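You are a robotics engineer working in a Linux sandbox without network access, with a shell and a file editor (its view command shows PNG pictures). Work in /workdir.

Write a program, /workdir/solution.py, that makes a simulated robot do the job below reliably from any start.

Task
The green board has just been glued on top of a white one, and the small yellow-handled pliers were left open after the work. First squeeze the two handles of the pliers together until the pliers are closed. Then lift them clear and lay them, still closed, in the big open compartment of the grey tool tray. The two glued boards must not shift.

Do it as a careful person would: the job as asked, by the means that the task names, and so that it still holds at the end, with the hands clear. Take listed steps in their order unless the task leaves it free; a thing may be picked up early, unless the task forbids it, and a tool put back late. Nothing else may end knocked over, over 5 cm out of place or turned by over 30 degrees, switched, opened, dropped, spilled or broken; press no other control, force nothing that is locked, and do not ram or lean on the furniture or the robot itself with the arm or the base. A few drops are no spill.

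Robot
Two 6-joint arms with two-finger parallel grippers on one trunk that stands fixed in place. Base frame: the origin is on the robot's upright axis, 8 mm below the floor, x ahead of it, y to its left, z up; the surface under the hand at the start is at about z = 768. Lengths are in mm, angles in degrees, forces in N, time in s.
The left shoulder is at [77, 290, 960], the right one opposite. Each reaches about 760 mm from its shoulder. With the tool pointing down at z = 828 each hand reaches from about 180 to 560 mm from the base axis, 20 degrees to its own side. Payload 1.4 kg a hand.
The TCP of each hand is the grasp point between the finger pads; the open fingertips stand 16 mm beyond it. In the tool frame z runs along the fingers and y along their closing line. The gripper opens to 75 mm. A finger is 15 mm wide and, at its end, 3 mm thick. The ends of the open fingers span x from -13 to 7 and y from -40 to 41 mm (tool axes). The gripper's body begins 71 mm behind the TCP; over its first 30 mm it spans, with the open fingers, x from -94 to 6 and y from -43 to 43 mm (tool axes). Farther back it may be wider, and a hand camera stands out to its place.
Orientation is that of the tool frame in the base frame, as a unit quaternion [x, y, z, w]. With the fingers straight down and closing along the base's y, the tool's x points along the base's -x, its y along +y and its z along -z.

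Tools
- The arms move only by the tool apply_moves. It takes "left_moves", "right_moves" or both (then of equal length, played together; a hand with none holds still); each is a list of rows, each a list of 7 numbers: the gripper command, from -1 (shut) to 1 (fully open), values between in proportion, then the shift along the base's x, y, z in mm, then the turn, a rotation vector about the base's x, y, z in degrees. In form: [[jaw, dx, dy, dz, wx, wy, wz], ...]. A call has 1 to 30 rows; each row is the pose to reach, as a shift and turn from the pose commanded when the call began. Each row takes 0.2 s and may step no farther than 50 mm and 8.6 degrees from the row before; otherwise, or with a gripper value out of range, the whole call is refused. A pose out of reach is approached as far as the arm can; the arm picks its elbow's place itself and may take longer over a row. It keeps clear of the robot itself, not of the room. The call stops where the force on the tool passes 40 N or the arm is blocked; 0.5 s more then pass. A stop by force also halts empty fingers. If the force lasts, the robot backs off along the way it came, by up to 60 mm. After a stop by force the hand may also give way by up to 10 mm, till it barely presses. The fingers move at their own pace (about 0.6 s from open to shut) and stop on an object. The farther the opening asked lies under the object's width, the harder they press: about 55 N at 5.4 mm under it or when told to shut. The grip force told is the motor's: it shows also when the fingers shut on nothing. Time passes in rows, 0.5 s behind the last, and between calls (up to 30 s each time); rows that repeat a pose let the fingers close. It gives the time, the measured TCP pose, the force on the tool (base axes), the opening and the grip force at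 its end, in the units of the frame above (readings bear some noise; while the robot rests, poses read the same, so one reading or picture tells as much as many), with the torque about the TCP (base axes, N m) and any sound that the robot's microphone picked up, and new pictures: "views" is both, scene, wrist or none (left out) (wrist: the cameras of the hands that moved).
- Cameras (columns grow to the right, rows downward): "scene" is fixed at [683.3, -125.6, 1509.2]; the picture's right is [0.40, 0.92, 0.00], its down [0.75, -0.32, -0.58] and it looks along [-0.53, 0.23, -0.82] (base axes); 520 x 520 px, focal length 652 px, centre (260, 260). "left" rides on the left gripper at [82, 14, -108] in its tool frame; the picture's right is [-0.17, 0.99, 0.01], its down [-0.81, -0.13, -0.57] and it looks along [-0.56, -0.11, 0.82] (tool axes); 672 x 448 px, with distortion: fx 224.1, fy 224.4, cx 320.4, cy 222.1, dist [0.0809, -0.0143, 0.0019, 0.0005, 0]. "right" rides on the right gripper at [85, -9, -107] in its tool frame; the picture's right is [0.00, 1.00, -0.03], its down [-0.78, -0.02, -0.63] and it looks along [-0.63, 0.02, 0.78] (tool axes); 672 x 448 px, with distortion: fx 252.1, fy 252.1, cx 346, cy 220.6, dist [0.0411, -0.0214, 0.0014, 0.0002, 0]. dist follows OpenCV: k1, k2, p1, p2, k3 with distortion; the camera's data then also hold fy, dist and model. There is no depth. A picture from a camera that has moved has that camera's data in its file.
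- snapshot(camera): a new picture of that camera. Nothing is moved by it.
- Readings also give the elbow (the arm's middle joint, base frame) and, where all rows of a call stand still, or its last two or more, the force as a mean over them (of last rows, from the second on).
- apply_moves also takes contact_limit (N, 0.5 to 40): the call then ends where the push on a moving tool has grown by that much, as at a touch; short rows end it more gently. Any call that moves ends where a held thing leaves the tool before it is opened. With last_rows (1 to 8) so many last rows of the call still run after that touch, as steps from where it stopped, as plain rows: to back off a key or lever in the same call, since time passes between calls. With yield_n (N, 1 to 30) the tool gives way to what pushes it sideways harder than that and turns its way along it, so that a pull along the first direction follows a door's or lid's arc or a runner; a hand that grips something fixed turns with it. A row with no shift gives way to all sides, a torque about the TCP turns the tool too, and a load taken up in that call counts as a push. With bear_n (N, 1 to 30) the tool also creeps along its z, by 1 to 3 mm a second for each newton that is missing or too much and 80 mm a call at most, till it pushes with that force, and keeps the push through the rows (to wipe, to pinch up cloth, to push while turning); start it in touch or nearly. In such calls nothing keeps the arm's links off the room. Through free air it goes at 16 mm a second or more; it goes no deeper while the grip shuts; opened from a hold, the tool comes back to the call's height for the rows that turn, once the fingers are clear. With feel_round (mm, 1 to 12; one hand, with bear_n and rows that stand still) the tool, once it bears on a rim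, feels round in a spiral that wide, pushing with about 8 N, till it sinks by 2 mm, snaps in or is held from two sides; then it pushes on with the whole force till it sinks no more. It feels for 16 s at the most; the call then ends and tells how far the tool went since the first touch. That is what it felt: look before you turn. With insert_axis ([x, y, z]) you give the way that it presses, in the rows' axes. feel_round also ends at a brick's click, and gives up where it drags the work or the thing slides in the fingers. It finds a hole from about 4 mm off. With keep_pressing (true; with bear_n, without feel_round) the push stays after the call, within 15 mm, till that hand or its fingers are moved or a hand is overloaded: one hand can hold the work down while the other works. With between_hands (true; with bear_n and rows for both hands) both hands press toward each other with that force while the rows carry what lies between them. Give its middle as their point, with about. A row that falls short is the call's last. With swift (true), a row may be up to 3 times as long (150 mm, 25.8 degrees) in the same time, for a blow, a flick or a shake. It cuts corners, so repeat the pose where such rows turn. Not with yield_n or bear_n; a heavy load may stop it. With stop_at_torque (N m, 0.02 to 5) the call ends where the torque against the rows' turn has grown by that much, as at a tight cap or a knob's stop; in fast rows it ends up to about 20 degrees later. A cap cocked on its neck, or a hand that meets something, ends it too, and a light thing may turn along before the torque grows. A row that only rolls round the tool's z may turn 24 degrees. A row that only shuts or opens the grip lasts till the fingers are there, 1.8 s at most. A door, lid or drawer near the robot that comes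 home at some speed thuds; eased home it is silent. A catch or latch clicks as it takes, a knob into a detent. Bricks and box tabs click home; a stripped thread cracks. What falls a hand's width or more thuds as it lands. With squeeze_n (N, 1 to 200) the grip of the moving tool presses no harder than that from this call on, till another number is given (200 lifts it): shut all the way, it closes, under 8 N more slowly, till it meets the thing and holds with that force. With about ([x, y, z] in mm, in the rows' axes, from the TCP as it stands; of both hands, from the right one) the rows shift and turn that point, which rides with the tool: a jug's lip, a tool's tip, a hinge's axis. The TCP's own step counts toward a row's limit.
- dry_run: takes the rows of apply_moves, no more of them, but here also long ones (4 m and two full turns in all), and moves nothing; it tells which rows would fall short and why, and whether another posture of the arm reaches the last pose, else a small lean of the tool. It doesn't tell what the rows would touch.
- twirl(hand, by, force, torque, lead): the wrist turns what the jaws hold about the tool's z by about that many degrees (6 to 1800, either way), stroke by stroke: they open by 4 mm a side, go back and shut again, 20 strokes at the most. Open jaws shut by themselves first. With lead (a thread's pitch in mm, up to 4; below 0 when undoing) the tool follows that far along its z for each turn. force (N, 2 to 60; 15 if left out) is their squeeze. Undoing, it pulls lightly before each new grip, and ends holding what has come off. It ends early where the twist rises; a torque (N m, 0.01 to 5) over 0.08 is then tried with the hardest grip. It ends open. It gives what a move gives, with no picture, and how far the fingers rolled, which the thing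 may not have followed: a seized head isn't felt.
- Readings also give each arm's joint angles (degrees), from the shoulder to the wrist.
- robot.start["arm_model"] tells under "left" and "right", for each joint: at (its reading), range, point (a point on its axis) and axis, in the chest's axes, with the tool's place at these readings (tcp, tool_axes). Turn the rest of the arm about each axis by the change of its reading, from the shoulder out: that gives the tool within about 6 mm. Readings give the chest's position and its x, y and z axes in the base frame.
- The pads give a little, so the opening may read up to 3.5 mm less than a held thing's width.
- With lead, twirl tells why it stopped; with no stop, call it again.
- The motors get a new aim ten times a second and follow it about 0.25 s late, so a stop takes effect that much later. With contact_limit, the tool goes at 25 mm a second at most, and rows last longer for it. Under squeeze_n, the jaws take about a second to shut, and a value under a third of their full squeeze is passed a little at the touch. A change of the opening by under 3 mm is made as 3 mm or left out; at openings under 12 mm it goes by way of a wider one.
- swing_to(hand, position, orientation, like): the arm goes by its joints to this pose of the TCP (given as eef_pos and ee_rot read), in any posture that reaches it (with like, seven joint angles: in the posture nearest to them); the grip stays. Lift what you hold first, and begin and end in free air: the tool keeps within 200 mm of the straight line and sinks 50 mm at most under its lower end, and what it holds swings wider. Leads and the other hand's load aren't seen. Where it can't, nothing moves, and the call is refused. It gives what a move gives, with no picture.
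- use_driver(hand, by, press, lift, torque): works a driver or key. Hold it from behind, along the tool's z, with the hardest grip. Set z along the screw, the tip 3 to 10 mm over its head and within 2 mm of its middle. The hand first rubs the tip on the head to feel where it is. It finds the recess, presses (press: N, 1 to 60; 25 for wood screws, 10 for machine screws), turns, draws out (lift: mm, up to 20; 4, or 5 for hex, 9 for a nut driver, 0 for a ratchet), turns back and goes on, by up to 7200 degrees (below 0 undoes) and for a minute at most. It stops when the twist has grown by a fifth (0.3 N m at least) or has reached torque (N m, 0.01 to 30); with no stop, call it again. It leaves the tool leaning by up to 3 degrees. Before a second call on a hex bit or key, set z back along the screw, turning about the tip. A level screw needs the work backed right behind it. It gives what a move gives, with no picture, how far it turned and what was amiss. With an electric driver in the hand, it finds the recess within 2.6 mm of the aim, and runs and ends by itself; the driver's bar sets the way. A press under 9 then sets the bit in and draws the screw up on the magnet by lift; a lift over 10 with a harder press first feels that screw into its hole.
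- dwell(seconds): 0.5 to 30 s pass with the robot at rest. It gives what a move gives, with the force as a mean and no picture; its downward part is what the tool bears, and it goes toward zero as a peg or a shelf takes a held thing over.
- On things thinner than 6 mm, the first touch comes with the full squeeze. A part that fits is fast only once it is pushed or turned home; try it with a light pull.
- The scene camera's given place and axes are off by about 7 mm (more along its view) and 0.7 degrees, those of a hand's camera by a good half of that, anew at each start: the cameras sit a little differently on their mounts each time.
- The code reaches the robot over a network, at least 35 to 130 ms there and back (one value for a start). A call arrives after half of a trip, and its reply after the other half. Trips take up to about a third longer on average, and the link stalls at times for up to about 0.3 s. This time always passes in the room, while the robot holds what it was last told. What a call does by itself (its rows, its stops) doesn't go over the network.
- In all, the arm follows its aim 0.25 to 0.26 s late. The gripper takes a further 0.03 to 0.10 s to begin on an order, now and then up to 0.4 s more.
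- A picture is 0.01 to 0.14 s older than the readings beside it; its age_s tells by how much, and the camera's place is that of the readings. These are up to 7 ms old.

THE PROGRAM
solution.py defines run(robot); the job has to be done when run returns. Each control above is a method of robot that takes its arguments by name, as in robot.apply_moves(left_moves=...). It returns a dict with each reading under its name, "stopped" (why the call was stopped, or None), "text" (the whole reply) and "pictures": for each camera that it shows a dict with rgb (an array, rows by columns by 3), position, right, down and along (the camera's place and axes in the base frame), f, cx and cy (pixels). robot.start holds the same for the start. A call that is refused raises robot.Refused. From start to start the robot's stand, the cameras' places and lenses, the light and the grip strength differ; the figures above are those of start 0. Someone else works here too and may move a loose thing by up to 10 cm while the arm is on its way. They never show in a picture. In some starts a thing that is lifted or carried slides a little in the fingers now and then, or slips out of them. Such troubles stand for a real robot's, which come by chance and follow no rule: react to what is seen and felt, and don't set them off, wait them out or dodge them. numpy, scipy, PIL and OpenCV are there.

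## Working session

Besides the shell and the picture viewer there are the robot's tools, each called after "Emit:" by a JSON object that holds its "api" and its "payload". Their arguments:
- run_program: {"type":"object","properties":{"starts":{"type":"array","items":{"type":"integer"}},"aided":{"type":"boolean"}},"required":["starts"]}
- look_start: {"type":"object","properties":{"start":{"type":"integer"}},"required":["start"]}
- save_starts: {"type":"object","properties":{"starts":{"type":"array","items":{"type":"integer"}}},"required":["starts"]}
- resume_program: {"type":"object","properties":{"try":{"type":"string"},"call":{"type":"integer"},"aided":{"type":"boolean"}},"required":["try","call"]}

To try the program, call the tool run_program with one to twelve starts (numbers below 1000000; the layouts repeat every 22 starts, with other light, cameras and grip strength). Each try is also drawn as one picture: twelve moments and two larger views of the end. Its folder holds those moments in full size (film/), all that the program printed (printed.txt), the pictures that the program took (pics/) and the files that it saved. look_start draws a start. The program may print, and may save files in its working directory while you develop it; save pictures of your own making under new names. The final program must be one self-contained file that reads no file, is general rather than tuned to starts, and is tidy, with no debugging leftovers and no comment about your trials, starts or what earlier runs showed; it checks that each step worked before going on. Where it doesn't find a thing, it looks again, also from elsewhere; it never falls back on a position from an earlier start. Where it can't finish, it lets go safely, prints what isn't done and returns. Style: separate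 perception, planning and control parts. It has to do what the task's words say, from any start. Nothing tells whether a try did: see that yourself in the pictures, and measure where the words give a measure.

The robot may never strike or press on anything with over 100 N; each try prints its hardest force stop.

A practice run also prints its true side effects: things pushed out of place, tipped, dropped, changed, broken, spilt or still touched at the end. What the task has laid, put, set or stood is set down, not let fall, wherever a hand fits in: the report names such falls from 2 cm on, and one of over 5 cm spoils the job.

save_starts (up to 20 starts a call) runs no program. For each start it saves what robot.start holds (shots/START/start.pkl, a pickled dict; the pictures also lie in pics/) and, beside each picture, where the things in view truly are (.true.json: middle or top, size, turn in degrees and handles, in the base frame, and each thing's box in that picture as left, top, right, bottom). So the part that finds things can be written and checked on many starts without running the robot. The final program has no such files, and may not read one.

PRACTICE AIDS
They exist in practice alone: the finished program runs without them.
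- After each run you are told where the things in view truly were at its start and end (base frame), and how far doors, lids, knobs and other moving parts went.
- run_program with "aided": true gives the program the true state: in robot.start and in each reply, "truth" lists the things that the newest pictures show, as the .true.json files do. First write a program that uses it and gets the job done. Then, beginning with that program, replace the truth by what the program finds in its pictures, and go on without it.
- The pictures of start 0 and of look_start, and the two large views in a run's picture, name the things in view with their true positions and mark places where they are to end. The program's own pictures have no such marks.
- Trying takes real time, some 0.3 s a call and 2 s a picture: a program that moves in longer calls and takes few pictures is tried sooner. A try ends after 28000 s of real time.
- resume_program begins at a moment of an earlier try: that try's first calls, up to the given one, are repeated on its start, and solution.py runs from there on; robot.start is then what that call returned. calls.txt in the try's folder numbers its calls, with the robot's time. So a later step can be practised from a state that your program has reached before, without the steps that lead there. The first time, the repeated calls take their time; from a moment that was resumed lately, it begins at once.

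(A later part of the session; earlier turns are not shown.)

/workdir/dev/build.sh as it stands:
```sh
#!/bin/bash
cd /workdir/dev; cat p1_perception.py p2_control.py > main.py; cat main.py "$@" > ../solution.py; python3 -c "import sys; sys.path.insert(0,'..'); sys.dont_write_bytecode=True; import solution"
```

Emit:
{"api": "run_program", "payload": {"starts": [100,101,102,103,104,105,106,107,108,109,110]}}

```text
start 100: the program ran to its end; ended at 96 s after 57 calls; force stops 0; side effects: none; picture: runs/032_start100/film.png
truly, at the start (base frame, mm): small pliers middle [375.0, -205.0, 780.0], turned 177.0 degrees; pliers handle middle [369.0, -194.0, 780.0], turned to -0.0 degrees (shut -16.0, open 3.0); grey tool tray top [316.0, 28.0, 754.0], turned 177.0 degrees; green printed cover middle [375.0, -205.0, 770.0], turned 177.0 degrees; white printed plaque middle [375.0, -205.0, 758.0], turned 177.0 degrees; blue screwdriver middle [370.0, 22.0, 762.0], turned 177.0 degrees; grey tool tray middle [335.0, -4.0, 764.0], turned 177.0 degrees; crochet hook middle [450.0, 107.0, 754.0], turned 177.0 degrees; white yarn skein middle [515.0, -45.0, 790.0], turned -14.0 degrees; white yarn length middle [524.0, 126.0, 759.0]; tweezer leg middle [586.0, 13.0, 756.0], turned to -0.0 degrees (shut 0.0, open 6.0); yarn end middle [554.0, -107.0, 757.0]; black tweezers middle [588.0, 19.0, 758.0], turned 177.0 degrees; hex driver middle [612.0, 95.0, 757.0], turned 177.0 degrees; white printed bracket middle [626.0, -378.0, 773.0], turned 177.0 degrees
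truly, at the end (base frame, mm): small pliers middle [308.0, 30.0, 759.0], turned -107.0 degrees; pliers handle middle [300.0, 33.0, 760.0], turned to -16.0 degrees (shut -16.0, open 3.0); grey tool tray top [316.0, 28.0, 754.0], turned 177.0 degrees; green printed cover middle [375.0, -205.0, 770.0], turned 177.0 degrees; white printed plaque middle [375.0, -205.0, 758.0], turned 177.0 degrees; grey tool tray middle [335.0, -4.0, 764.0], turned 177.0 degrees; blue screwdriver middle [370.0, 22.0, 762.0], turned 177.0 degrees; crochet hook middle [450.0, 107.0, 754.0], turned 177.0 degrees; white yarn skein middle [515.0, -45.0, 790.0], turned -14.0 degrees; white yarn length middle [524.0, 126.0, 759.0]; yarn end middle [554.0, -107.0, 757.0]; tweezer leg middle [586.0, 13.0, 756.0], turned to -0.0 degrees (shut 0.0, open 6.0); black tweezers middle [588.0, 19.0, 758.0], turned 177.0 degrees; hex driver middle [612.0, 95.0, 757.0], turned 177.0 degrees
truly, parts that move: pliers handle turns from -16 (shut) to 3 (open) degrees: -0 at the start, -16 to -0 on the way, -16 at the end; tweezer leg turns from 0 (shut) to 6 (open) degrees: -0 at the start, -0 to -0 on the way, -0 at the end
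Done: the pliers lie closed in the tray's big compartment.

start 101: the program ran to its end; ended at 92 s after 54 calls; force stops 0; side effects: none; picture: runs/032_start101/film.png
truly, at the start (base frame, mm): small pliers middle [393.0, -171.0, 790.0], turned -178.0 degrees; pliers handle middle [386.0, -160.0, 790.0], turned to -0.0 degrees (shut -16.0, open 3.0); grey tool tray top [322.0, 46.0, 764.0], turned -168.0 degrees; green printed cover middle [393.0, -171.0, 780.0], turned -178.0 degrees; white printed plaque middle [393.0, -171.0, 768.0], turned -178.0 degrees; blue screwdriver middle [369.0, 55.0, 772.0], turned -178.0 degrees; grey tool tray middle [348.0, 21.0, 774.0], turned -168.0 degrees; crochet hook middle [443.0, 146.0, 764.0], turned -178.0 degrees; white yarn skein middle [519.0, 0.0, 800.0], turned -9.0 degrees; white yarn length middle [535.0, 166.0, 768.0]; tweezer leg middle [586.0, 63.0, 766.0], turned to -0.0 degrees (shut 0.0, open 6.0); hex driver middle [604.0, 148.0, 767.0], turned -178.0 degrees; white printed bracket middle [658.0, -322.0, 785.0], turned -178.0 degrees
truly, at the end (base frame, mm): small pliers middle [315.0, 50.0, 770.0], turned -173.0 degrees; pliers handle middle [313.0, 59.0, 770.0], turned to -16.0 degrees (shut -16.0, open 3.0); grey tool tray top [322.0, 46.0, 764.0], turned -168.0 degrees; green printed cover middle [393.0, -171.0, 780.0], turned -178.0 degrees; white printed plaque middle [393.0, -171.0, 768.0], turned -178.0 degrees; blue screwdriver middle [369.0, 55.0, 772.0], turned -178.0 degrees; grey tool tray middle [348.0, 21.0, 774.0], turned -168.0 degrees; crochet hook middle [443.0, 146.0, 764.0], turned -178.0 degrees; white yarn skein middle [519.0, 0.0, 800.0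], turned -9.0 degrees; white yarn length middle [535.0, 166.0, 768.0]; tweezer leg middle [586.0, 63.0, 766.0], turned to -0.0 degrees (shut 0.0, open 6.0); black tweezers middle [587.0, 69.0, 768.0], turned -178.0 degrees; hex driver middle [604.0, 148.0, 767.0], turned -178.0 degrees
truly, parts that move: pliers handle turns from -16 (shut) to 3 (open) degrees: -0 at the start, -16 to -0 on the way, -16 at the end; tweezer leg turns from 0 (shut) to 6 (open) degrees: -0 at the start, -0 to -0 on the way, -0 at the end
Done: the pliers lie closed in the tray's big compartment.

start 102: the program ran to its end; ended at 92 s after 54 calls; force stops 0; side effects: none; picture: runs/032_start102/film.png
truly, at the start (base frame, mm): small pliers middle [412.0, -75.0, 783.0], turned -174.0 degrees; pliers handle middle [405.0, -65.0, 784.0], turned to -0.1 degrees (shut -16.0, open 3.0); grey tool tray top [320.0, 143.0, 758.0], turned -175.0 degrees; green printed cover middle [412.0, -76.0, 773.0], turned -174.0 degrees; white printed plaque middle [412.0, -76.0, 761.0], turned -174.0 degrees; grey tool tray middle [344.0, 114.0, 767.0], turned -175.0 degrees; blue screwdriver middle [373.0, 149.0, 766.0], turned -174.0 degrees; crochet hook middle [441.0, 244.0, 758.0], turned -174.0 degrees; white yarn skein middle [527.0, 103.0, 794.0], turned -5.0 degrees; white yarn length middle [521.0, 275.0, 762.0]; yarn end middle [575.0, 48.0, 761.0]; tweezer leg middle [595.0, 164.0, 759.0], turned to -0.0 degrees (shut 0.0, open 6.0); hex driver middle [602.0, 257.0, 761.0], turned -174.0 degrees; white printed bracket middle [686.0, -209.0, 777.0], turned -174.0 degrees
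truly, at the end (base frame, mm): small pliers middle [319.0, 140.0, 763.0], turned -101.0 degrees; pliers handle middle [310.0, 142.0, 763.0], turned to -16.0 degrees (shut -16.0, open 3.0); grey tool tray top [320.0, 143.0, 758.0], turned -175.0 degrees; green printed cover middle [412.0, -76.0, 773.0], turned -174.0 degrees; white printed plaque middle [412.0, -76.0, 761.0], turned -174.0 degrees; grey tool tray middle [344.0, 114.0, 767.0], turned -175.0 degrees; blue screwdriver middle [374.0, 149.0, 766.0], turned -174.0 degrees; crochet hook middle [441.0, 244.0, 758.0], turned -174.0 degrees; white yarn skein middle [527.0, 103.0, 794.0], turned -5.0 degrees; white yarn length middle [521.0, 275.0, 762.0]; yarn end middle [575.0, 48.0, 761.0]; tweezer leg middle [595.0, 164.0, 759.0], turned to -0.0 degrees (shut 0.0, open 6.0); hex driver middle [602.0, 257.0, 761.0], turned -174.0 degrees
truly, parts that move: pliers handle turns from -16 (shut) to 3 (open) degrees: -0.1 at the start, -16 to -0.1 on the way, -16 at the end; tweezer leg turns from 0 (shut) to 6 (open) degrees: -0 at the start, -0 to -0 on the way, -0 at the end
Done: the pliers lie closed in the tray's big compartment.

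start 103: the program ran to its end; ended at 116 s after 67 calls; force stops 0; side effects: none; picture: runs/032_start103/film.png
truly, at the start (base frame, mm): small pliers middle [336.0, -124.0, 786.0], turned 178.0 degrees; pliers handle middle [330.0, -113.0, 786.0], turned to -0.0 degrees (shut -16.0, open 3.0); grey tool tray top [280.0, 107.0, 760.0], turned 180.0 degrees; green printed cover middle [336.0, -124.0, 775.0], turned 178.0 degrees; white printed plaque middle [336.0, -124.0, 763.0], turned 178.0 degrees; blue screwdriver middle [329.0, 103.0, 768.0], turned 178.0 degrees; grey tool tray middle [301.0, 76.0, 769.0], turned 180.0 degrees; white yarn skein middle [475.0, 37.0, 796.0], turned -13.0 degrees; crochet hook middle [409.0, 189.0, 760.0], turned 178.0 degrees; white yarn length middle [497.0, 207.0, 764.0]; yarn end middle [514.0, -24.0, 763.0]; tweezer leg middle [545.0, 96.0, 762.0], turned to -0.0 degrees (shut 0.0, open 6.0); black tweezers middle [547.0, 101.0, 764.0], turned 177.0 degrees; hex driver middle [570.0, 178.0, 763.0], turned 178.0 degrees; white printed bracket middle [589.0, -295.0, 780.0], turned 178.0 degrees
truly, at the end (base frame, mm): small pliers middle [274.0, 108.0, 765.0], turned 174.0 degrees; pliers handle middle [275.0, 116.0, 766.0], turned to -16.0 degrees (shut -16.0, open 3.0); grey tool tray top [280.0, 107.0, 760.0], turned 180.0 degrees; green printed cover middle [336.0, -124.0, 775.0], turned 178.0 degrees; white printed plaque middle [336.0, -124.0, 763.0], turned 178.0 degrees; blue screwdriver middle [329.0, 103.0, 768.0], turned 178.0 degrees; grey tool tray middle [301.0, 76.0, 769.0], turned 180.0 degrees; crochet hook middle [409.0, 189.0, 760.0], turned 178.0 degrees; white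 yarn skein middle [475.0, 37.0, 796.0], turned -13.0 degrees; white yarn length middle [497.0, 207.0, 764.0]; tweezer leg middle [545.0, 96.0, 762.0], turned to -0.0 degrees (shut 0.0, open 6.0); black tweezers middle [547.0, 101.0, 764.0], turned 177.0 degrees; yarn end middle [514.0, -24.0, 763.0]; hex driver middle [570.0, 178.0, 763.0], turned 178.0 degrees
truly, parts that move: pliers handle turns from -16 (shut) to 3 (open) degrees: -0 at the start, -16 to -0 on the way, -16 at the end; tweezer leg turns from 0 (shut) to 6 (open) degrees: -0 at the start, -0 to -0 on the way, -0 at the end
Done: the pliers lie closed in the tray's big compartment.

start 104: the program ran to its end; ended at 92 s after 54 calls; force stops 0; side effects: none; picture: runs/032_start104/film.png
truly, at the start (base frame, mm): small pliers middle [441.0, -99.0, 786.0], turned -176.0 degrees; pliers handle middle [434.0, -89.0, 787.0], turned to 0.0 degrees (shut -16.0, open 3.0); grey tool tray top [353.0, 126.0, 761.0], turned -176.0 degrees; green printed cover middle [441.0, -99.0, 776.0], turned -176.0 degrees; white printed plaque middle [441.0, -99.0, 764.0], turned -176.0 degrees; grey tool tray middle [377.0, 96.0, 771.0], turned -176.0 degrees; blue screwdriver middle [410.0, 127.0, 769.0], turned -176.0 degrees; crochet hook middle [479.0, 219.0, 761.0], turned -176.0 degrees; white yarn skein middle [561.0, 76.0, 797.0], turned -7.0 degrees; white yarn length middle [560.0, 248.0, 765.0]; tweezer leg middle [639.0, 130.0, 762.0], turned to -0.0 degrees (shut 0.0, open 6.0); hex driver middle [640.0, 227.0, 764.0], turned -176.0 degrees; white printed bracket middle [711.0, -241.0, 779.0], turned -176.0 degrees
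truly, at the end (base frame, mm): small pliers middle [349.0, 123.0, 766.0], turned -102.0 degrees; pliers handle middle [341.0, 125.0, 766.0], turned to -16.0 degrees (shut -16.0, open 3.0); grey tool tray top [353.0, 126.0, 761.0], turned -176.0 degrees; green printed cover middle [441.0, -99.0, 776.0], turned -176.0 degrees; white printed plaque middle [441.0, -99.0, 764.0], turned -176.0 degrees; grey tool tray middle [377.0, 96.0, 771.0], turned -176.0 degrees; blue screwdriver middle [410.0, 127.0, 769.0], turned -176.0 degrees; crochet hook middle [479.0, 219.0, 761.0], turned -176.0 degrees; white yarn skein middle [561.0, 76.0, 797.0], turned -7.0 degrees; white yarn length middle [560.0, 248.0, 765.0]; tweezer leg middle [639.0, 130.0, 762.0], turned to -0.0 degrees (shut 0.0, open 6.0); hex driver middle [640.0, 227.0, 764.0], turned -176.0 degrees
truly, parts that move: pliers handle turns from -16 (shut) to 3 (open) degrees: 0 at the start, -16 to 0 on the way, -16 at the end; tweezer leg turns from 0 (shut) to 6 (open) degrees: -0 at the start, -0 to -0 on the way, -0 at the end
Done: the pliers lie closed in the tray's big compartment.

start 105: the program ran to its end; ended at 92 s after 57 calls; force stops 0; side effects: none; picture: runs/032_start105/film.png
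truly, at the start (base frame, mm): small pliers middle [380.0, -118.0, 788.0], turned -178.0 degrees; pliers handle middle [373.0, -108.0, 788.0], turned to -0.1 degrees (shut -16.0, open 3.0); grey tool tray top [301.0, 111.0, 762.0], turned -178.0 degrees; green printed cover middle [380.0, -118.0, 778.0], turned -178.0 degrees; white printed plaque middle [380.0, -118.0, 766.0], turned -178.0 degrees; grey tool tray middle [324.0, 79.0, 773.0], turned -178.0 degrees; blue screwdriver middle [358.0, 110.0, 771.0], turned -178.0 degrees; white yarn skein middle [507.0, 52.0, 799.0], turned -9.0 degrees; crochet hook middle [430.0, 199.0, 763.0], turned -178.0 degrees; yarn end middle [550.0, -6.0, 766.0]; white yarn length middle [510.0, 217.0, 767.0]; tweezer leg middle [573.0, 116.0, 764.0], turned to -0.0 degrees (shut 0.0, open 6.0); white printed bracket middle [644.0, -270.0, 781.0], turned -178.0 degrees; black tweezers middle [574.0, 122.0, 766.0], turned -178.0 degrees; hex driver middle [592.0, 200.0, 765.0], turned -178.0 degrees
truly, at the end (base frame, mm): small pliers middle [296.0, 109.0, 768.0], turned 175.0 degrees; pliers handle middle [297.0, 117.0, 768.0], turned to -16.0 degrees (shut -16.0, open 3.0); grey tool tray top [301.0, 111.0, 762.0], turned -178.0 degrees; green printed cover middle [380.0, -118.0, 778.0], turned -178.0 degrees; white printed plaque middle [380.0, -118.0, 766.0], turned -178.0 degrees; blue screwdriver middle [358.0, 110.0, 771.0], turned -178.0 degrees; grey tool tray middle [324.0, 79.0, 773.0], turned -178.0 degrees; crochet hook middle [430.0, 199.0, 763.0], turned -178.0 degrees; white yarn skein middle [507.0, 52.0, 799.0], turned -9.0 degrees; white yarn length middle [510.0, 217.0, 767.0]; tweezer leg middle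 [573.0, 116.0, 764.0], turned to -0.0 degrees (shut 0.0, open 6.0); black tweezers middle [574.0, 122.0, 766.0], turned -178.0 degrees; yarn end middle [550.0, -6.0, 766.0]; hex driver middle [592.0, 200.0, 765.0], turned -178.0 degrees
truly, parts that move: pliers handle turns from -16 (shut) to 3 (open) degrees: -0.1 at the start, -16 to -0.1 on the way, -16 at the end; tweezer leg turns from 0 (shut) to 6 (open) degrees: -0 at the start, -0 to -0 on the way, -0 at the end
Done: the pliers lie closed in the tray's big compartment.

start 106: the program ran to its end; ended at 210 s after 131 calls; force stops 0; side effects: pliers tipped; picture: runs/032_start106/film.png
truly, at the start (base frame, mm): small pliers middle [331.0, -172.0, 785.0], turned 173.0 degrees; pliers handle middle [326.0, -161.0, 786.0], turned to -0.0 degrees (shut -16.0, open 3.0); grey tool tray top [287.0, 66.0, 760.0], turned 173.0 degrees; green printed cover middle [331.0, -172.0, 775.0], turned 173.0 degrees; white printed plaque middle [331.0, -172.0, 763.0], turned 173.0 degrees; grey tool tray middle [305.0, 31.0, 770.0], turned 173.0 degrees; blue screwdriver middle [343.0, 57.0, 768.0], turned 173.0 degrees; white yarn skein middle [482.0, -23.0, 796.0], turned -18.0 degrees; crochet hook middle [428.0, 134.0, 760.0], turned 173.0 degrees; yarn end middle [516.0, -86.0, 763.0]; white yarn length middle [521.0, 142.0, 764.0]; tweezer leg middle [557.0, 30.0, 762.0], turned to -0.0 degrees (shut 0.0, open 6.0); black tweezers middle [559.0, 36.0, 763.0], turned 173.0 degrees; white printed bracket middle [570.0, -362.0, 778.0], turned 173.0 degrees; hex driver middle [588.0, 111.0, 763.0], turned 173.0 degrees
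truly, at the end (base frame, mm): small pliers middle [268.0, 71.0, 765.0], turned -70.0 degrees; pliers handle middle [276.0, 73.0, 765.0], turned to -16.0 degrees (shut -16.0, open 3.0); grey tool tray top [287.0, 69.0, 760.0], turned 174.0 degrees; green printed cover middle [330.0, -174.0, 775.0], turned 174.0 degrees; white printed plaque middle [331.0, -172.0, 763.0], turned 173.0 degrees; blue screwdriver middle [344.0, 59.0, 768.0], turned 174.0 degrees; grey tool tray middle [306.0, 34.0, 770.0], turned 174.0 degrees; crochet hook middle [428.0, 134.0, 760.0], turned 173.0 degrees; white yarn skein middle [482.0, -23.0, 796.0], turned -18.0 degrees; white yarn length middle [521.0, 142.0, 764.0]; tweezer leg middle [557.0, 30.0, 762.0], turned to -0.0 degrees (shut 0.0, open 6.0); black tweezers middle [559.0, 36.0, 763.0], turned 173.0 degrees; yarn end middle [516.0, -86.0, 763.0]; hex driver middle [588.0, 111.0, 763.0], turned 173.0 degrees
truly, parts that move: pliers handle turns from -16 (shut) to 3 (open) degrees: -0 at the start, -16 to -0 on the way, -16 at the end; tweezer leg turns from 0 (shut) to 6 (open) degrees: -0 at the start, -0 to -0 on the way, -0 at the end
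Trying again: the arm stopped (stopped in row 11 (right hand): the held thing left the tool; the commanded pose is now the measured one).
Trying again: the arm stopped (stopped in row 7 (right hand): the held thing left the tool; the commanded pose is now the measured one).
Done: the pliers lie closed in the tray's big compartment.

start 107: the program ran to its end; ended at 86 s after 49 calls; force stops 0; side effects: none; picture: runs/032_start107/film.png
truly, at the start (base frame, mm): small pliers middle [436.0, -101.0, 789.0], turned -176.0 degrees; pliers handle middle [429.0, -90.0, 789.0], turned to -0.0 degrees (shut -16.0, open 3.0); grey tool tray top [348.0, 124.0, 763.0], turned -176.0 degrees; green printed cover middle [436.0, -101.0, 778.0], turned -176.0 degrees; white printed plaque middle [436.0, -101.0, 766.0], turned -176.0 degrees; grey tool tray middle [372.0, 94.0, 773.0], turned -176.0 degrees; blue screwdriver middle [404.0, 126.0, 771.0], turned -176.0 degrees; crochet hook middle [473.0, 218.0, 763.0], turned -176.0 degrees; white yarn skein middle [556.0, 75.0, 799.0], turned -7.0 degrees; white yarn length middle [554.0, 252.0, 767.0]; yarn end middle [601.0, 19.0, 766.0]; tweezer leg middle [619.0, 141.0, 764.0], turned to -0.0 degrees (shut 0.0, open 6.0); black tweezers middle [620.0, 147.0, 766.0], turned -176.0 degrees; hex driver middle [635.0, 226.0, 766.0], turned -176.0 degrees; white printed bracket middle [706.0, -242.0, 783.0], turned -176.0 degrees
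truly, at the end (base frame, mm): small pliers middle [339.0, 119.0, 768.0], turned -100.0 degrees; pliers handle middle [330.0, 121.0, 769.0], turned to -16.0 degrees (shut -16.0, open 3.0); grey tool tray top [348.0, 124.0, 763.0], turned -176.0 degrees; green printed cover middle [436.0, -101.0, 778.0], turned -176.0 degrees; white printed plaque middle [436.0, -101.0, 766.0], turned -176.0 degrees; grey tool tray middle [372.0, 94.0, 773.0], turned -176.0 degrees; blue screwdriver middle [404.0, 126.0, 771.0], turned -176.0 degrees; crochet hook middle [473.0, 218.0, 763.0], turned -176.0 degrees; white yarn skein middle [556.0, 75.0, 799.0], turned -7.0 degrees; white yarn length middle [554.0, 252.0, 767.0]; yarn end middle [601.0, 19.0, 766.0]; tweezer leg middle [619.0, 141.0, 764.0], turned to -0.0 degrees (shut 0.0, open 6.0); black tweezers middle [620.0, 147.0, 766.0], turned -176.0 degrees; hex driver middle [635.0, 226.0, 766.0], turned -176.0 degrees
truly, parts that move: pliers handle turns from -16 (shut) to 3 (open) degrees: -0 at the start, -16 to -0 on the way, -16 at the end; tweezer leg turns from 0 (shut) to 6 (open) degrees: -0 at the start, -0 to -0 on the way, -0 at the end
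Done: the pliers lie closed in the tray's big compartment.

start 108: the program ran to its end; ended at 92 s after 53 calls; force stops 0; side effects: none; picture: runs/032_start108/film.png
truly, at the start (base frame, mm): small pliers middle [387.0, -117.0, 782.0], turned -178.0 degrees; pliers handle middle [381.0, -107.0, 782.0], turned to 0.0 degrees (shut -16.0, open 3.0); grey tool tray top [309.0, 113.0, 756.0], turned -178.0 degrees; green printed cover middle [387.0, -117.0, 772.0], turned -178.0 degrees; white printed plaque middle [387.0, -117.0, 760.0], turned -178.0 degrees; grey tool tray middle [332.0, 81.0, 767.0], turned -178.0 degrees; blue screwdriver middle [366.0, 111.0, 765.0], turned -178.0 degrees; white yarn skein middle [515.0, 53.0, 792.0], turned -9.0 degrees; crochet hook middle [439.0, 200.0, 756.0], turned -178.0 degrees; white yarn length middle [506.0, 211.0, 761.0]; yarn end middle [558.0, -5.0, 760.0]; white printed bracket middle [651.0, -270.0, 775.0], turned -178.0 degrees; black tweezers middle [595.0, 93.0, 759.0], turned 162.0 degrees; hex driver middle [601.0, 201.0, 759.0], turned -178.0 degrees
truly, at the end (base frame, mm): small pliers middle [301.0, 110.0, 762.0], turned 175.0 degrees; pliers handle middle [302.0, 118.0, 762.0], turned to -16.0 degrees (shut -16.0, open 3.0); grey tool tray top [309.0, 113.0, 756.0], turned -178.0 degrees; green printed cover middle [387.0, -117.0, 772.0], turned -178.0 degrees; white printed plaque middle [387.0, -117.0, 760.0], turned -178.0 degrees; blue screwdriver middle [366.0, 111.0, 765.0], turned -178.0 degrees; grey tool tray middle [332.0, 81.0, 767.0], turned -178.0 degrees; crochet hook middle [439.0, 200.0, 756.0], turned -178.0 degrees; white yarn skein middle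 [515.0, 53.0, 792.0], turned -9.0 degrees; white yarn length middle [506.0, 211.0, 761.0]; hex driver middle [601.0, 201.0, 759.0], turned -178.0 degrees
truly, parts that move: pliers handle turns from -16 (shut) to 3 (open) degrees: 0 at the start, -16 to 0 on the way, -16 at the end; tweezer leg turns from 0 (shut) to 6 (open) degrees: -0 at the start, -0 to -0 on the way, -0 at the end
Done: the pliers lie closed in the tray's big compartment.

start 109: the program ran to its end; ended at 86 s after 49 calls; force stops 0; side effects: none; picture: runs/032_start109/film.png
truly, at the start (base frame, mm): small pliers middle [349.0, -168.0, 784.0], turned 173.0 degrees; pliers handle middle [344.0, -156.0, 785.0], turned to -0.0 degrees (shut -16.0, open 3.0); grey tool tray top [314.0, 62.0, 758.0], turned 175.0 degrees; green printed cover middle [349.0, -168.0, 774.0], turned 173.0 degrees; white printed plaque middle [349.0, -168.0, 762.0], turned 173.0 degrees; grey tool tray middle [332.0, 29.0, 768.0], turned 175.0 degrees; blue screwdriver middle [360.0, 60.0, 767.0], turned 173.0 degrees; white yarn skein middle [500.0, -18.0, 795.0], turned -18.0 degrees; crochet hook middle [445.0, 139.0, 759.0], turned 173.0 degrees; yarn end middle [534.0, -81.0, 762.0]; white yarn length middle [524.0, 145.0, 763.0]; tweezer leg middle [574.0, 35.0, 760.0], turned to -0.0 degrees (shut 0.0, open 6.0); white printed bracket middle [588.0, -357.0, 779.0], turned 173.0 degrees; hex driver middle [606.0, 116.0, 761.0], turned 173.0 degrees
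truly, at the end (base frame, mm): small pliers middle [297.0, 65.0, 764.0], turned 179.0 degrees; pliers handle middle [298.0, 74.0, 765.0], turned to -16.0 degrees (shut -16.0, open 3.0); grey tool tray top [314.0, 62.0, 758.0], turned 175.0 degrees; green printed cover middle [349.0, -168.0, 774.0], turned 173.0 degrees; white printed plaque middle [349.0, -168.0, 762.0], turned 173.0 degrees; blue screwdriver middle [360.0, 60.0, 767.0], turned 173.0 degrees; grey tool tray middle [332.0, 29.0, 768.0], turned 175.0 degrees; crochet hook middle [445.0, 139.0, 759.0], turned 173.0 degrees; white yarn skein middle [500.0, -18.0, 795.0], turned -18.0 degrees; white yarn length middle [524.0, 145.0, 763.0]; tweezer leg middle [574.0, 35.0, 760.0], turned to -0.0 degrees (shut 0.0, open 6.0); yarn end middle [534.0, -81.0, 762.0]; hex driver middle [606.0, 116.0, 761.0], turned 173.0 degrees
truly, parts that move: pliers handle turns from -16 (shut) to 3 (open) degrees: -0 at the start, -16 to -0 on the way, -16 at the end; tweezer leg turns from 0 (shut) to 6 (open) degrees: -0 at the start, -0 to -0 on the way, -0 at the end
Done: the pliers lie closed in the tray's big compartment.

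start 110: the program ran to its end; ended at 89 s after 49 calls; force stops 0; side effects: none; picture: runs/032_start110/film.png
truly, at the start (base frame, mm): small pliers middle [409.0, -96.0, 796.0], turned -180.0 degrees; pliers handle middle [403.0, -86.0, 797.0], turned to -0.0 degrees (shut -16.0, open 3.0); grey tool tray top [343.0, 133.0, 771.0], turned -176.0 degrees; green printed cover middle [409.0, -96.0, 786.0], turned -180.0 degrees; white printed plaque middle [409.0, -96.0, 774.0], turned -180.0 degrees; grey tool tray middle [366.0, 103.0, 781.0], turned -176.0 degrees; blue screwdriver middle [392.0, 132.0, 779.0], turned -180.0 degrees; white yarn skein middle [541.0, 71.0, 807.0], turned -11.0 degrees; crochet hook middle [468.0, 219.0, 771.0], turned -180.0 degrees; white yarn length middle [548.0, 243.0, 775.0]; white printed bracket middle [670.0, -256.0, 789.0], turned -180.0 degrees
truly, at the end (base frame, mm): small pliers middle [333.0, 145.0, 776.0], turned 72.0 degrees; pliers handle middle [340.0, 142.0, 776.0], turned to -16.0 degrees (shut -16.0, open 3.0); grey tool tray top [343.0, 133.0, 771.0], turned -176.0 degrees; green printed cover middle [409.0, -96.0, 786.0], turned -180.0 degrees; white printed plaque middle [409.0, -96.0, 774.0], turned -180.0 degrees; blue screwdriver middle [392.0, 132.0, 779.0], turned -180.0 degrees; grey tool tray middle [366.0, 103.0, 781.0], turned -176.0 degrees; crochet hook middle [468.0, 219.0, 771.0], turned -180.0 degrees; white yarn skein middle [541.0, 71.0, 807.0], turned -11.0 degrees; white yarn length middle [548.0, 243.0, 775.0]; hex driver middle [630.0, 216.0, 774.0], turned -180.0 degrees
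truly, parts that move: pliers handle turns from -16 (shut) to 3 (open) degrees: -0 at the start, -16 to -0 on the way, -16 at the end; tweezer leg turns from 0 (shut) to 6 (open) degrees: -0 at the start, -0 to -0 on the way, -0 at the end
Done: the pliers lie closed in the tray's big compartment.
```

View /workdir/runs/032_start106/film.png

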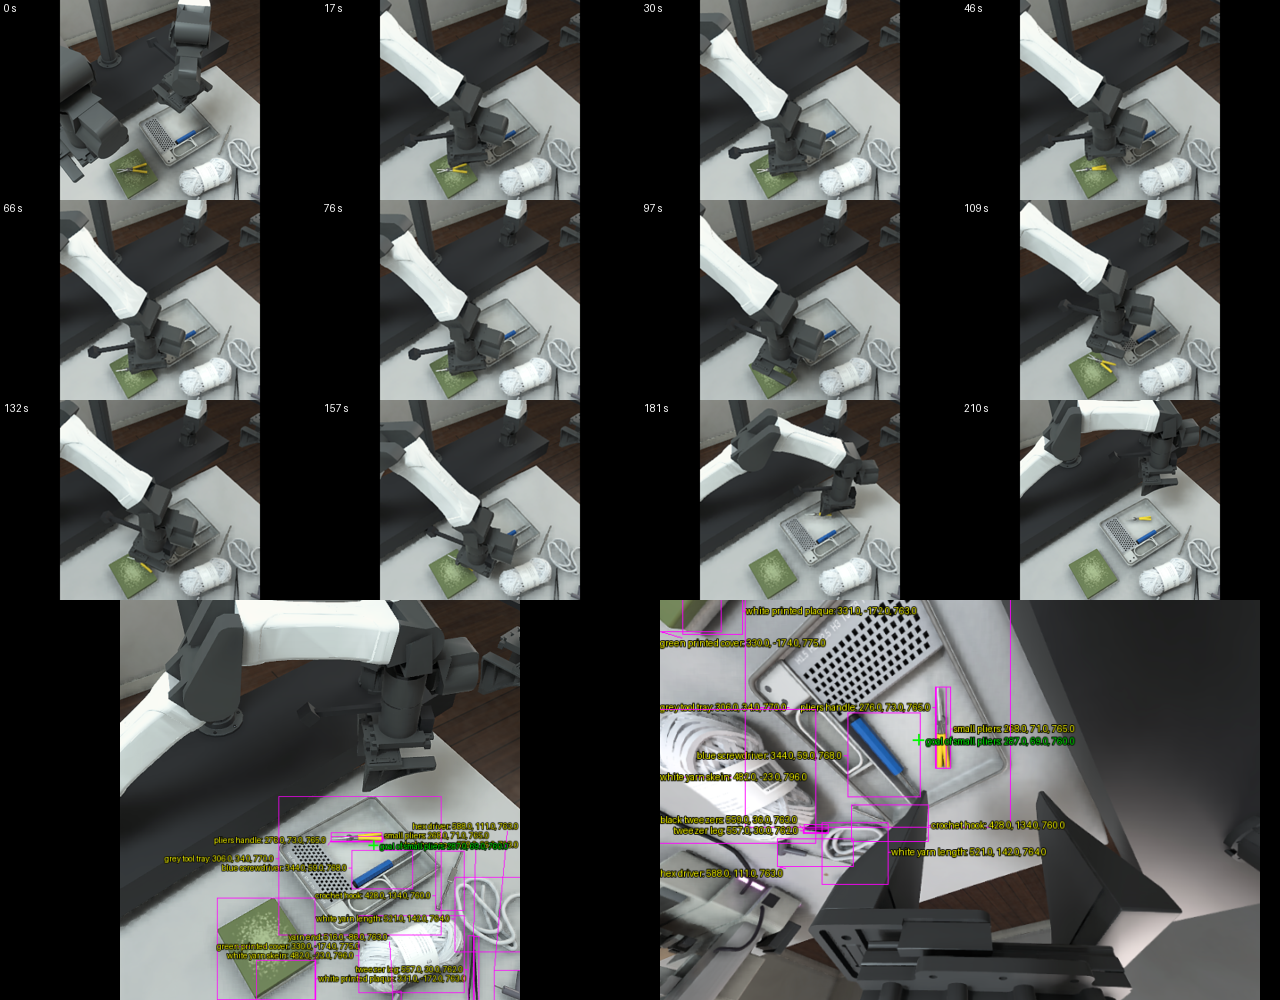

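```bash
cd /workdir/dev && cat mv.py; ./build.sh p3_debug.py; ls ../runs/032_start106 ../runs/032_start106/film
```

```text
"""when did other things move"""
import sys,pickle,glob,numpy as np
for run in [g for a in sys.argv[1:] for g in sorted(glob.glob('/workdir/runs/'+a))]:
    L=pickle.load(open(run+'/log.pkl','rb')); seen={}; o=[]
    for i,(n,k,r) in enumerate(L):
        for t in r.get('truth') or []:
            if 'centre' in t and 'yaw' in t and t['name'].split()[-1] in('cover','plaque','tray'):
                m=np.r_[t['centre'],t['yaw']]; p=seen.setdefault(t['name'],m)
                d=(m-p+180)%360-180
                if np.abs(d).max()>.1: o.append(f"{i}:{t['name'].split()[-1]}{d.astype(int).tolist()}"); seen[t['name']]=m
    print(run.split('/')[-1],*o)
../runs/032_start106:
calls.txt
film
film.png
pics
printed.txt
solution.py

../runs/032_start106/film:
00_0s.png
01_17s.png
02_30s.png
03_46s.png
04_66s.png
05_76s.png
06_97s.png
07_109s.png
08_132s.png
09_157s.png
10_181s.png
11_210s.png
```

Emit:
{"api": "run_program", "payload": {"starts": [106], "aided": true}}

```text
start 106: the program ran to its end; ended at 90 s after 53 calls; force stops 0; side effects: none; picture: runs/033_start106/film.png
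truly, at the start (base frame, mm): small pliers middle [331.0, -172.0, 785.0], turned 173.0 degrees; pliers handle middle [326.0, -161.0, 786.0], turned to -0.0 degrees (shut -16.0, open 3.0); grey tool tray top [287.0, 66.0, 760.0], turned 173.0 degrees; green printed cover middle [331.0, -172.0, 775.0], turned 173.0 degrees; white printed plaque middle [331.0, -172.0, 763.0], turned 173.0 degrees; grey tool tray middle [305.0, 31.0, 770.0], turned 173.0 degrees; blue screwdriver middle [343.0, 57.0, 768.0], turned 173.0 degrees; white yarn skein middle [482.0, -23.0, 796.0], turned -18.0 degrees; crochet hook middle [428.0, 134.0, 760.0], turned 173.0 degrees; yarn end middle [516.0, -86.0, 763.0]; white yarn length middle [521.0, 142.0, 764.0]; tweezer leg middle [557.0, 30.0, 762.0], turned to -0.0 degrees (shut 0.0, open 6.0); black tweezers middle [559.0, 36.0, 763.0], turned 173.0 degrees; white printed bracket middle [570.0, -362.0, 778.0], turned 173.0 degrees; hex driver middle [588.0, 111.0, 763.0], turned 173.0 degrees
truly, at the end (base frame, mm): small pliers middle [279.0, 64.0, 765.0], turned 167.0 degrees; pliers handle middle [281.0, 72.0, 766.0], turned to -16.0 degrees (shut -16.0, open 3.0); grey tool tray top [287.0, 66.0, 760.0], turned 173.0 degrees; green printed cover middle [331.0, -172.0, 775.0], turned 173.0 degrees; white printed plaque middle [331.0, -172.0, 763.0], turned 173.0 degrees; blue screwdriver middle [343.0, 57.0, 768.0], turned 173.0 degrees; grey tool tray middle [305.0, 31.0, 770.0], turned 173.0 degrees; crochet hook middle [428.0, 134.0, 760.0], turned 173.0 degrees; white yarn skein middle [482.0, -23.0, 796.0], turned -18.0 degrees; white yarn length middle [521.0, 142.0, 764.0]; tweezer leg middle [557.0, 30.0, 762.0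], turned to -0.0 degrees (shut 0.0, open 6.0); black tweezers middle [559.0, 36.0, 763.0], turned 173.0 degrees; yarn end middle [516.0, -86.0, 763.0]; hex driver middle [588.0, 111.0, 763.0], turned 173.0 degrees
truly, parts that move: pliers handle turns from -16 (shut) to 3 (open) degrees: -0 at the start, -16 to -0 on the way, -16 at the end; tweezer leg turns from 0 (shut) to 6 (open) degrees: -0 at the start, -0 to -0 on the way, -0 at the end
Done: the pliers lie closed in the tray's big compartment.
```

```bash
cd /workdir/runs/032_start106 && ls pics | grep png | tr '\n' ' '; echo; cut -c1-110 calls.txt | sed -n 20,105p
```

```text
000_left.png 000_right.png 000_scene.png 002_scene.png 004_right.png 007_right.png 009_right.png 013_right.png 016_right.png 018_right.png 030_right.png 038_right.png 040_right.png 043_right.png 047_right.png 049_right.png 052_right.png 063_right.png 069_right.png 074_right.png 077_right.png 079_right.png 080_scene.png 082_right.png 085_right.png 088_right.png 091_right.png 093_right.png 094_scene.png 096_right.png 098_right.png 102_right.png 104_right.png 107_right.png 118_right.png 123_right.png 126_right.png 128_right.png 133_right.png 150_right.png 153_right.png 155_right.png 
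20 33.1 s apply_moves
21 33.9 s apply_moves
22 34.7 s apply_moves
23 35.4 s apply_moves
24 36.1 s apply_moves
25 36.9 s apply_moves
26 40.5 s apply_moves
27 41.7 s apply_moves
28 44.8 s apply_moves
29 45.9 s apply_moves
30 47.5 s apply_moves
31 48.2 s apply_moves
32 49.1 s apply_moves
33 49.8 s apply_moves
34 52.4 s apply_moves
35 53.2 s apply_moves
36 56.5 s apply_moves
37 57.7 s apply_moves
38 58.5 s apply_moves
39 61.9 s apply_moves
40 62.7 s apply_moves
41 65.6 s apply_moves
42 66.4 s apply_moves
43 69.3 s apply_moves
44 70.3 s apply_moves
45 71.2 s apply_moves
46 71.9 s apply_moves
47 72.7 s apply_moves
48 73.4 s apply_moves
49 74.2 s apply_moves
50 75.0 s apply_moves
51 75.7 s apply_moves
52 76.4 s apply_moves
53 79.8 s apply_moves
54 80.9 s apply_moves
55 83.7 s apply_moves
56 84.4 s apply_moves
57 91.5 s apply_moves
58 92.7 s apply_moves
59 94.2 s apply_moves
60 94.9 s apply_moves
61 96.9 s apply_moves
62 97.7 s apply_moves
63 100.6 s apply_moves
64 101.3 s apply_moves
65 103.4 s snapshot
66 105.3 s apply_moves
67 106.0 s apply_moves
68 108.9 s apply_moves
69 109.7 s apply_moves
70 112.8 s apply_moves
71 114.5 s apply_moves
72 115.3 s apply_moves
73 116.8 s apply_moves
74 117.6 s apply_moves
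75 120.5 s apply_moves
76 121.2 s apply_moves
77 123.4 s snapshot
78 125.3 s apply_moves
79 126.0 s apply_moves
80 128.9 s apply_moves
81 129.7 s apply_moves
82 132.5 s apply_moves
83 133.6 s apply_moves
84 134.3 s apply_moves
85 137.8 s apply_moves
86 138.5 s apply_moves
87 141.2 s apply_moves
88 142.0 s apply_moves
89 144.6 s apply_moves
90 145.6 s apply_moves
91 146.5 s apply_moves
92 147.3 s apply_moves
93 148.0 s apply_moves
94 148.7 s apply_moves
95 149.5 s apply_moves
96 150.2 s apply_moves
97 151.0 s apply_moves
98 151.7 s apply_moves
99 156.8 s apply_moves
100 157.9 s apply_moves
101 160.6 s apply_moves
102 161.4 s apply_moves
103 169.6 s apply_moves
104 170.4 s apply_moves
105 175.7 s apply_moves
```

```bash
cd /workdir/runs/032_start106 && python3 -c "
from PIL import Image, ImageDraw
import glob
fs=sorted(glob.glob('pics/*right.png'))
print(len(fs))
fs=fs[6:26]
W,H=448,299
im=Image.new('RGB',(W*4,H*5))
for i,f in enumerate(fs):
    a=Image.open(f).resize((W,H)); ImageDraw.Draw(a).text((4,4),f,fill='red'); im.paste(a,(W*(i%4),H*(i//4)))
im.save('/tmp/a.png')"
```

```text
37
```

View /tmp/a.png

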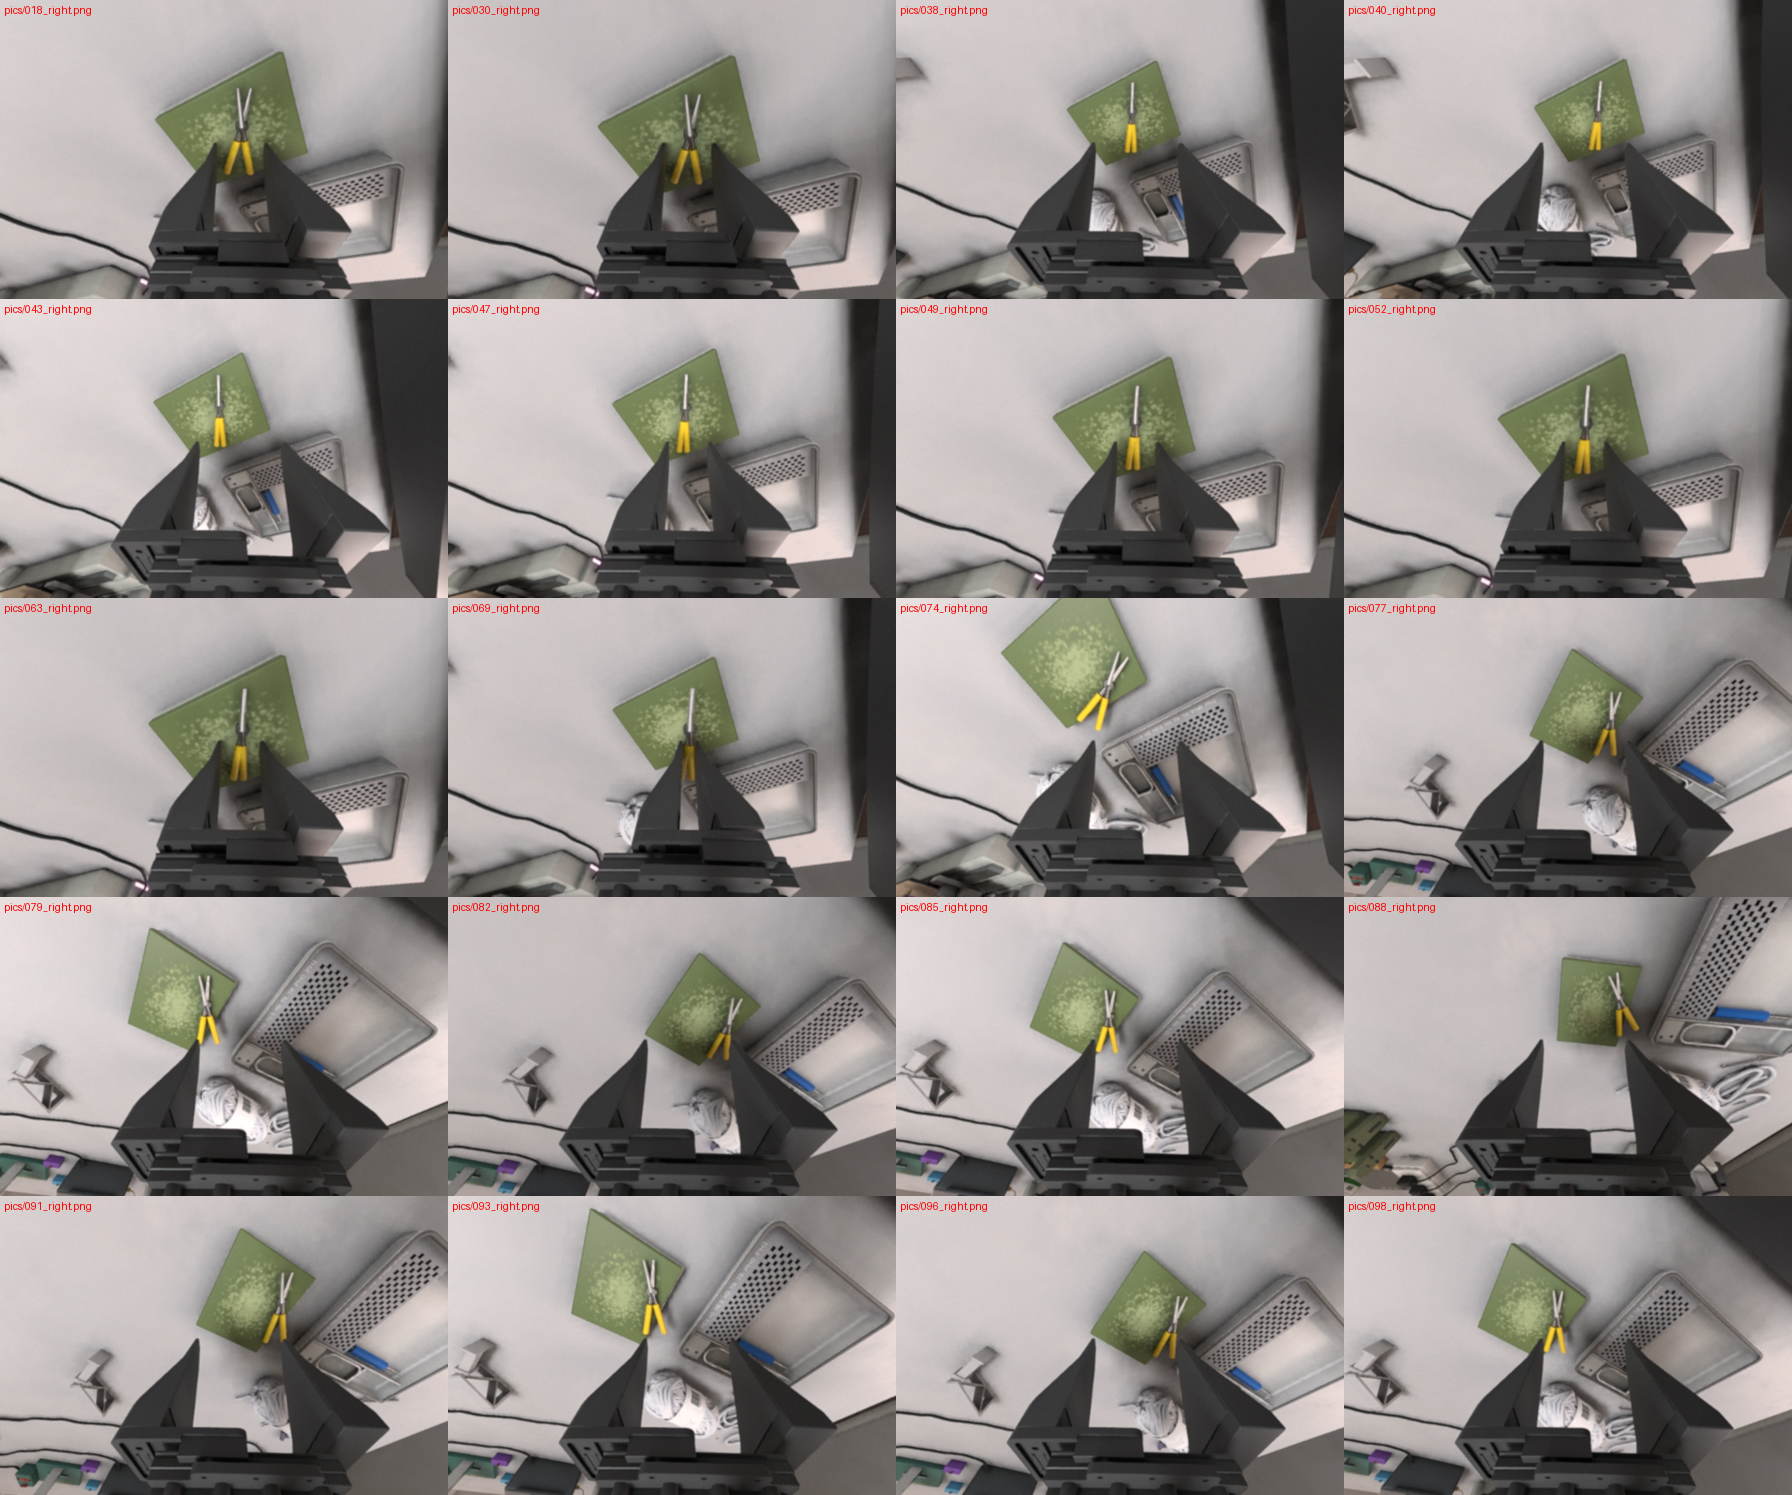

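```bash
cd /workdir/runs/032_start106 && python3 -c "
from PIL import Image, ImageDraw
import glob
fs=['pics/%03d_right.png'%i for i in (74,77,79,88,102,104,107,118,123)]
W,H=600,500
im=Image.new('RGB',(W*3,H*3))
for i,f in enumerate(fs):
    a=Image.open(f).crop((200,50,500,300)).resize((W,H),Image.BICUBIC); ImageDraw.Draw(a).text((4,4),f,fill='red'); im.paste(a,(W*(i%3),H*(i//3)))
im.save('/tmp/a.png')"; cat /workdir/dev/p4_resume.py
```

```text
# ---- resume support
_rn,_rc=open('/workdir/dev/resume.txt').read().split()
_OL=_pk.load(open('/workdir/runs/'+_rn+'/log.pkl','rb')); _ORIG=_OL[0][2]
_init=Job.__init__
def _init2(j,robot):
    robot.start={**_ORIG,**{k:v for k,v in robot.start.items() if k!='pictures'}}; _init(j,robot); a=j.arm
    now=a.reply; a.reply=_ORIG; j.note_mount(View(_ORIG['pictures']['right'],HAND_TILT_DOUBT)); j.mount_agreement=1; aim=a.reading
    for n,k,r in _OL[1:int(_rc)+1]:
        if 'right_moves' in k:
            a.reply=r; aim=a.reading if r['stopped'] else stepped(aim,np.array(k['right_moves'][-1][1:]))
    a.reply=now; a.aim=aim
Job.__init__=_init2
```

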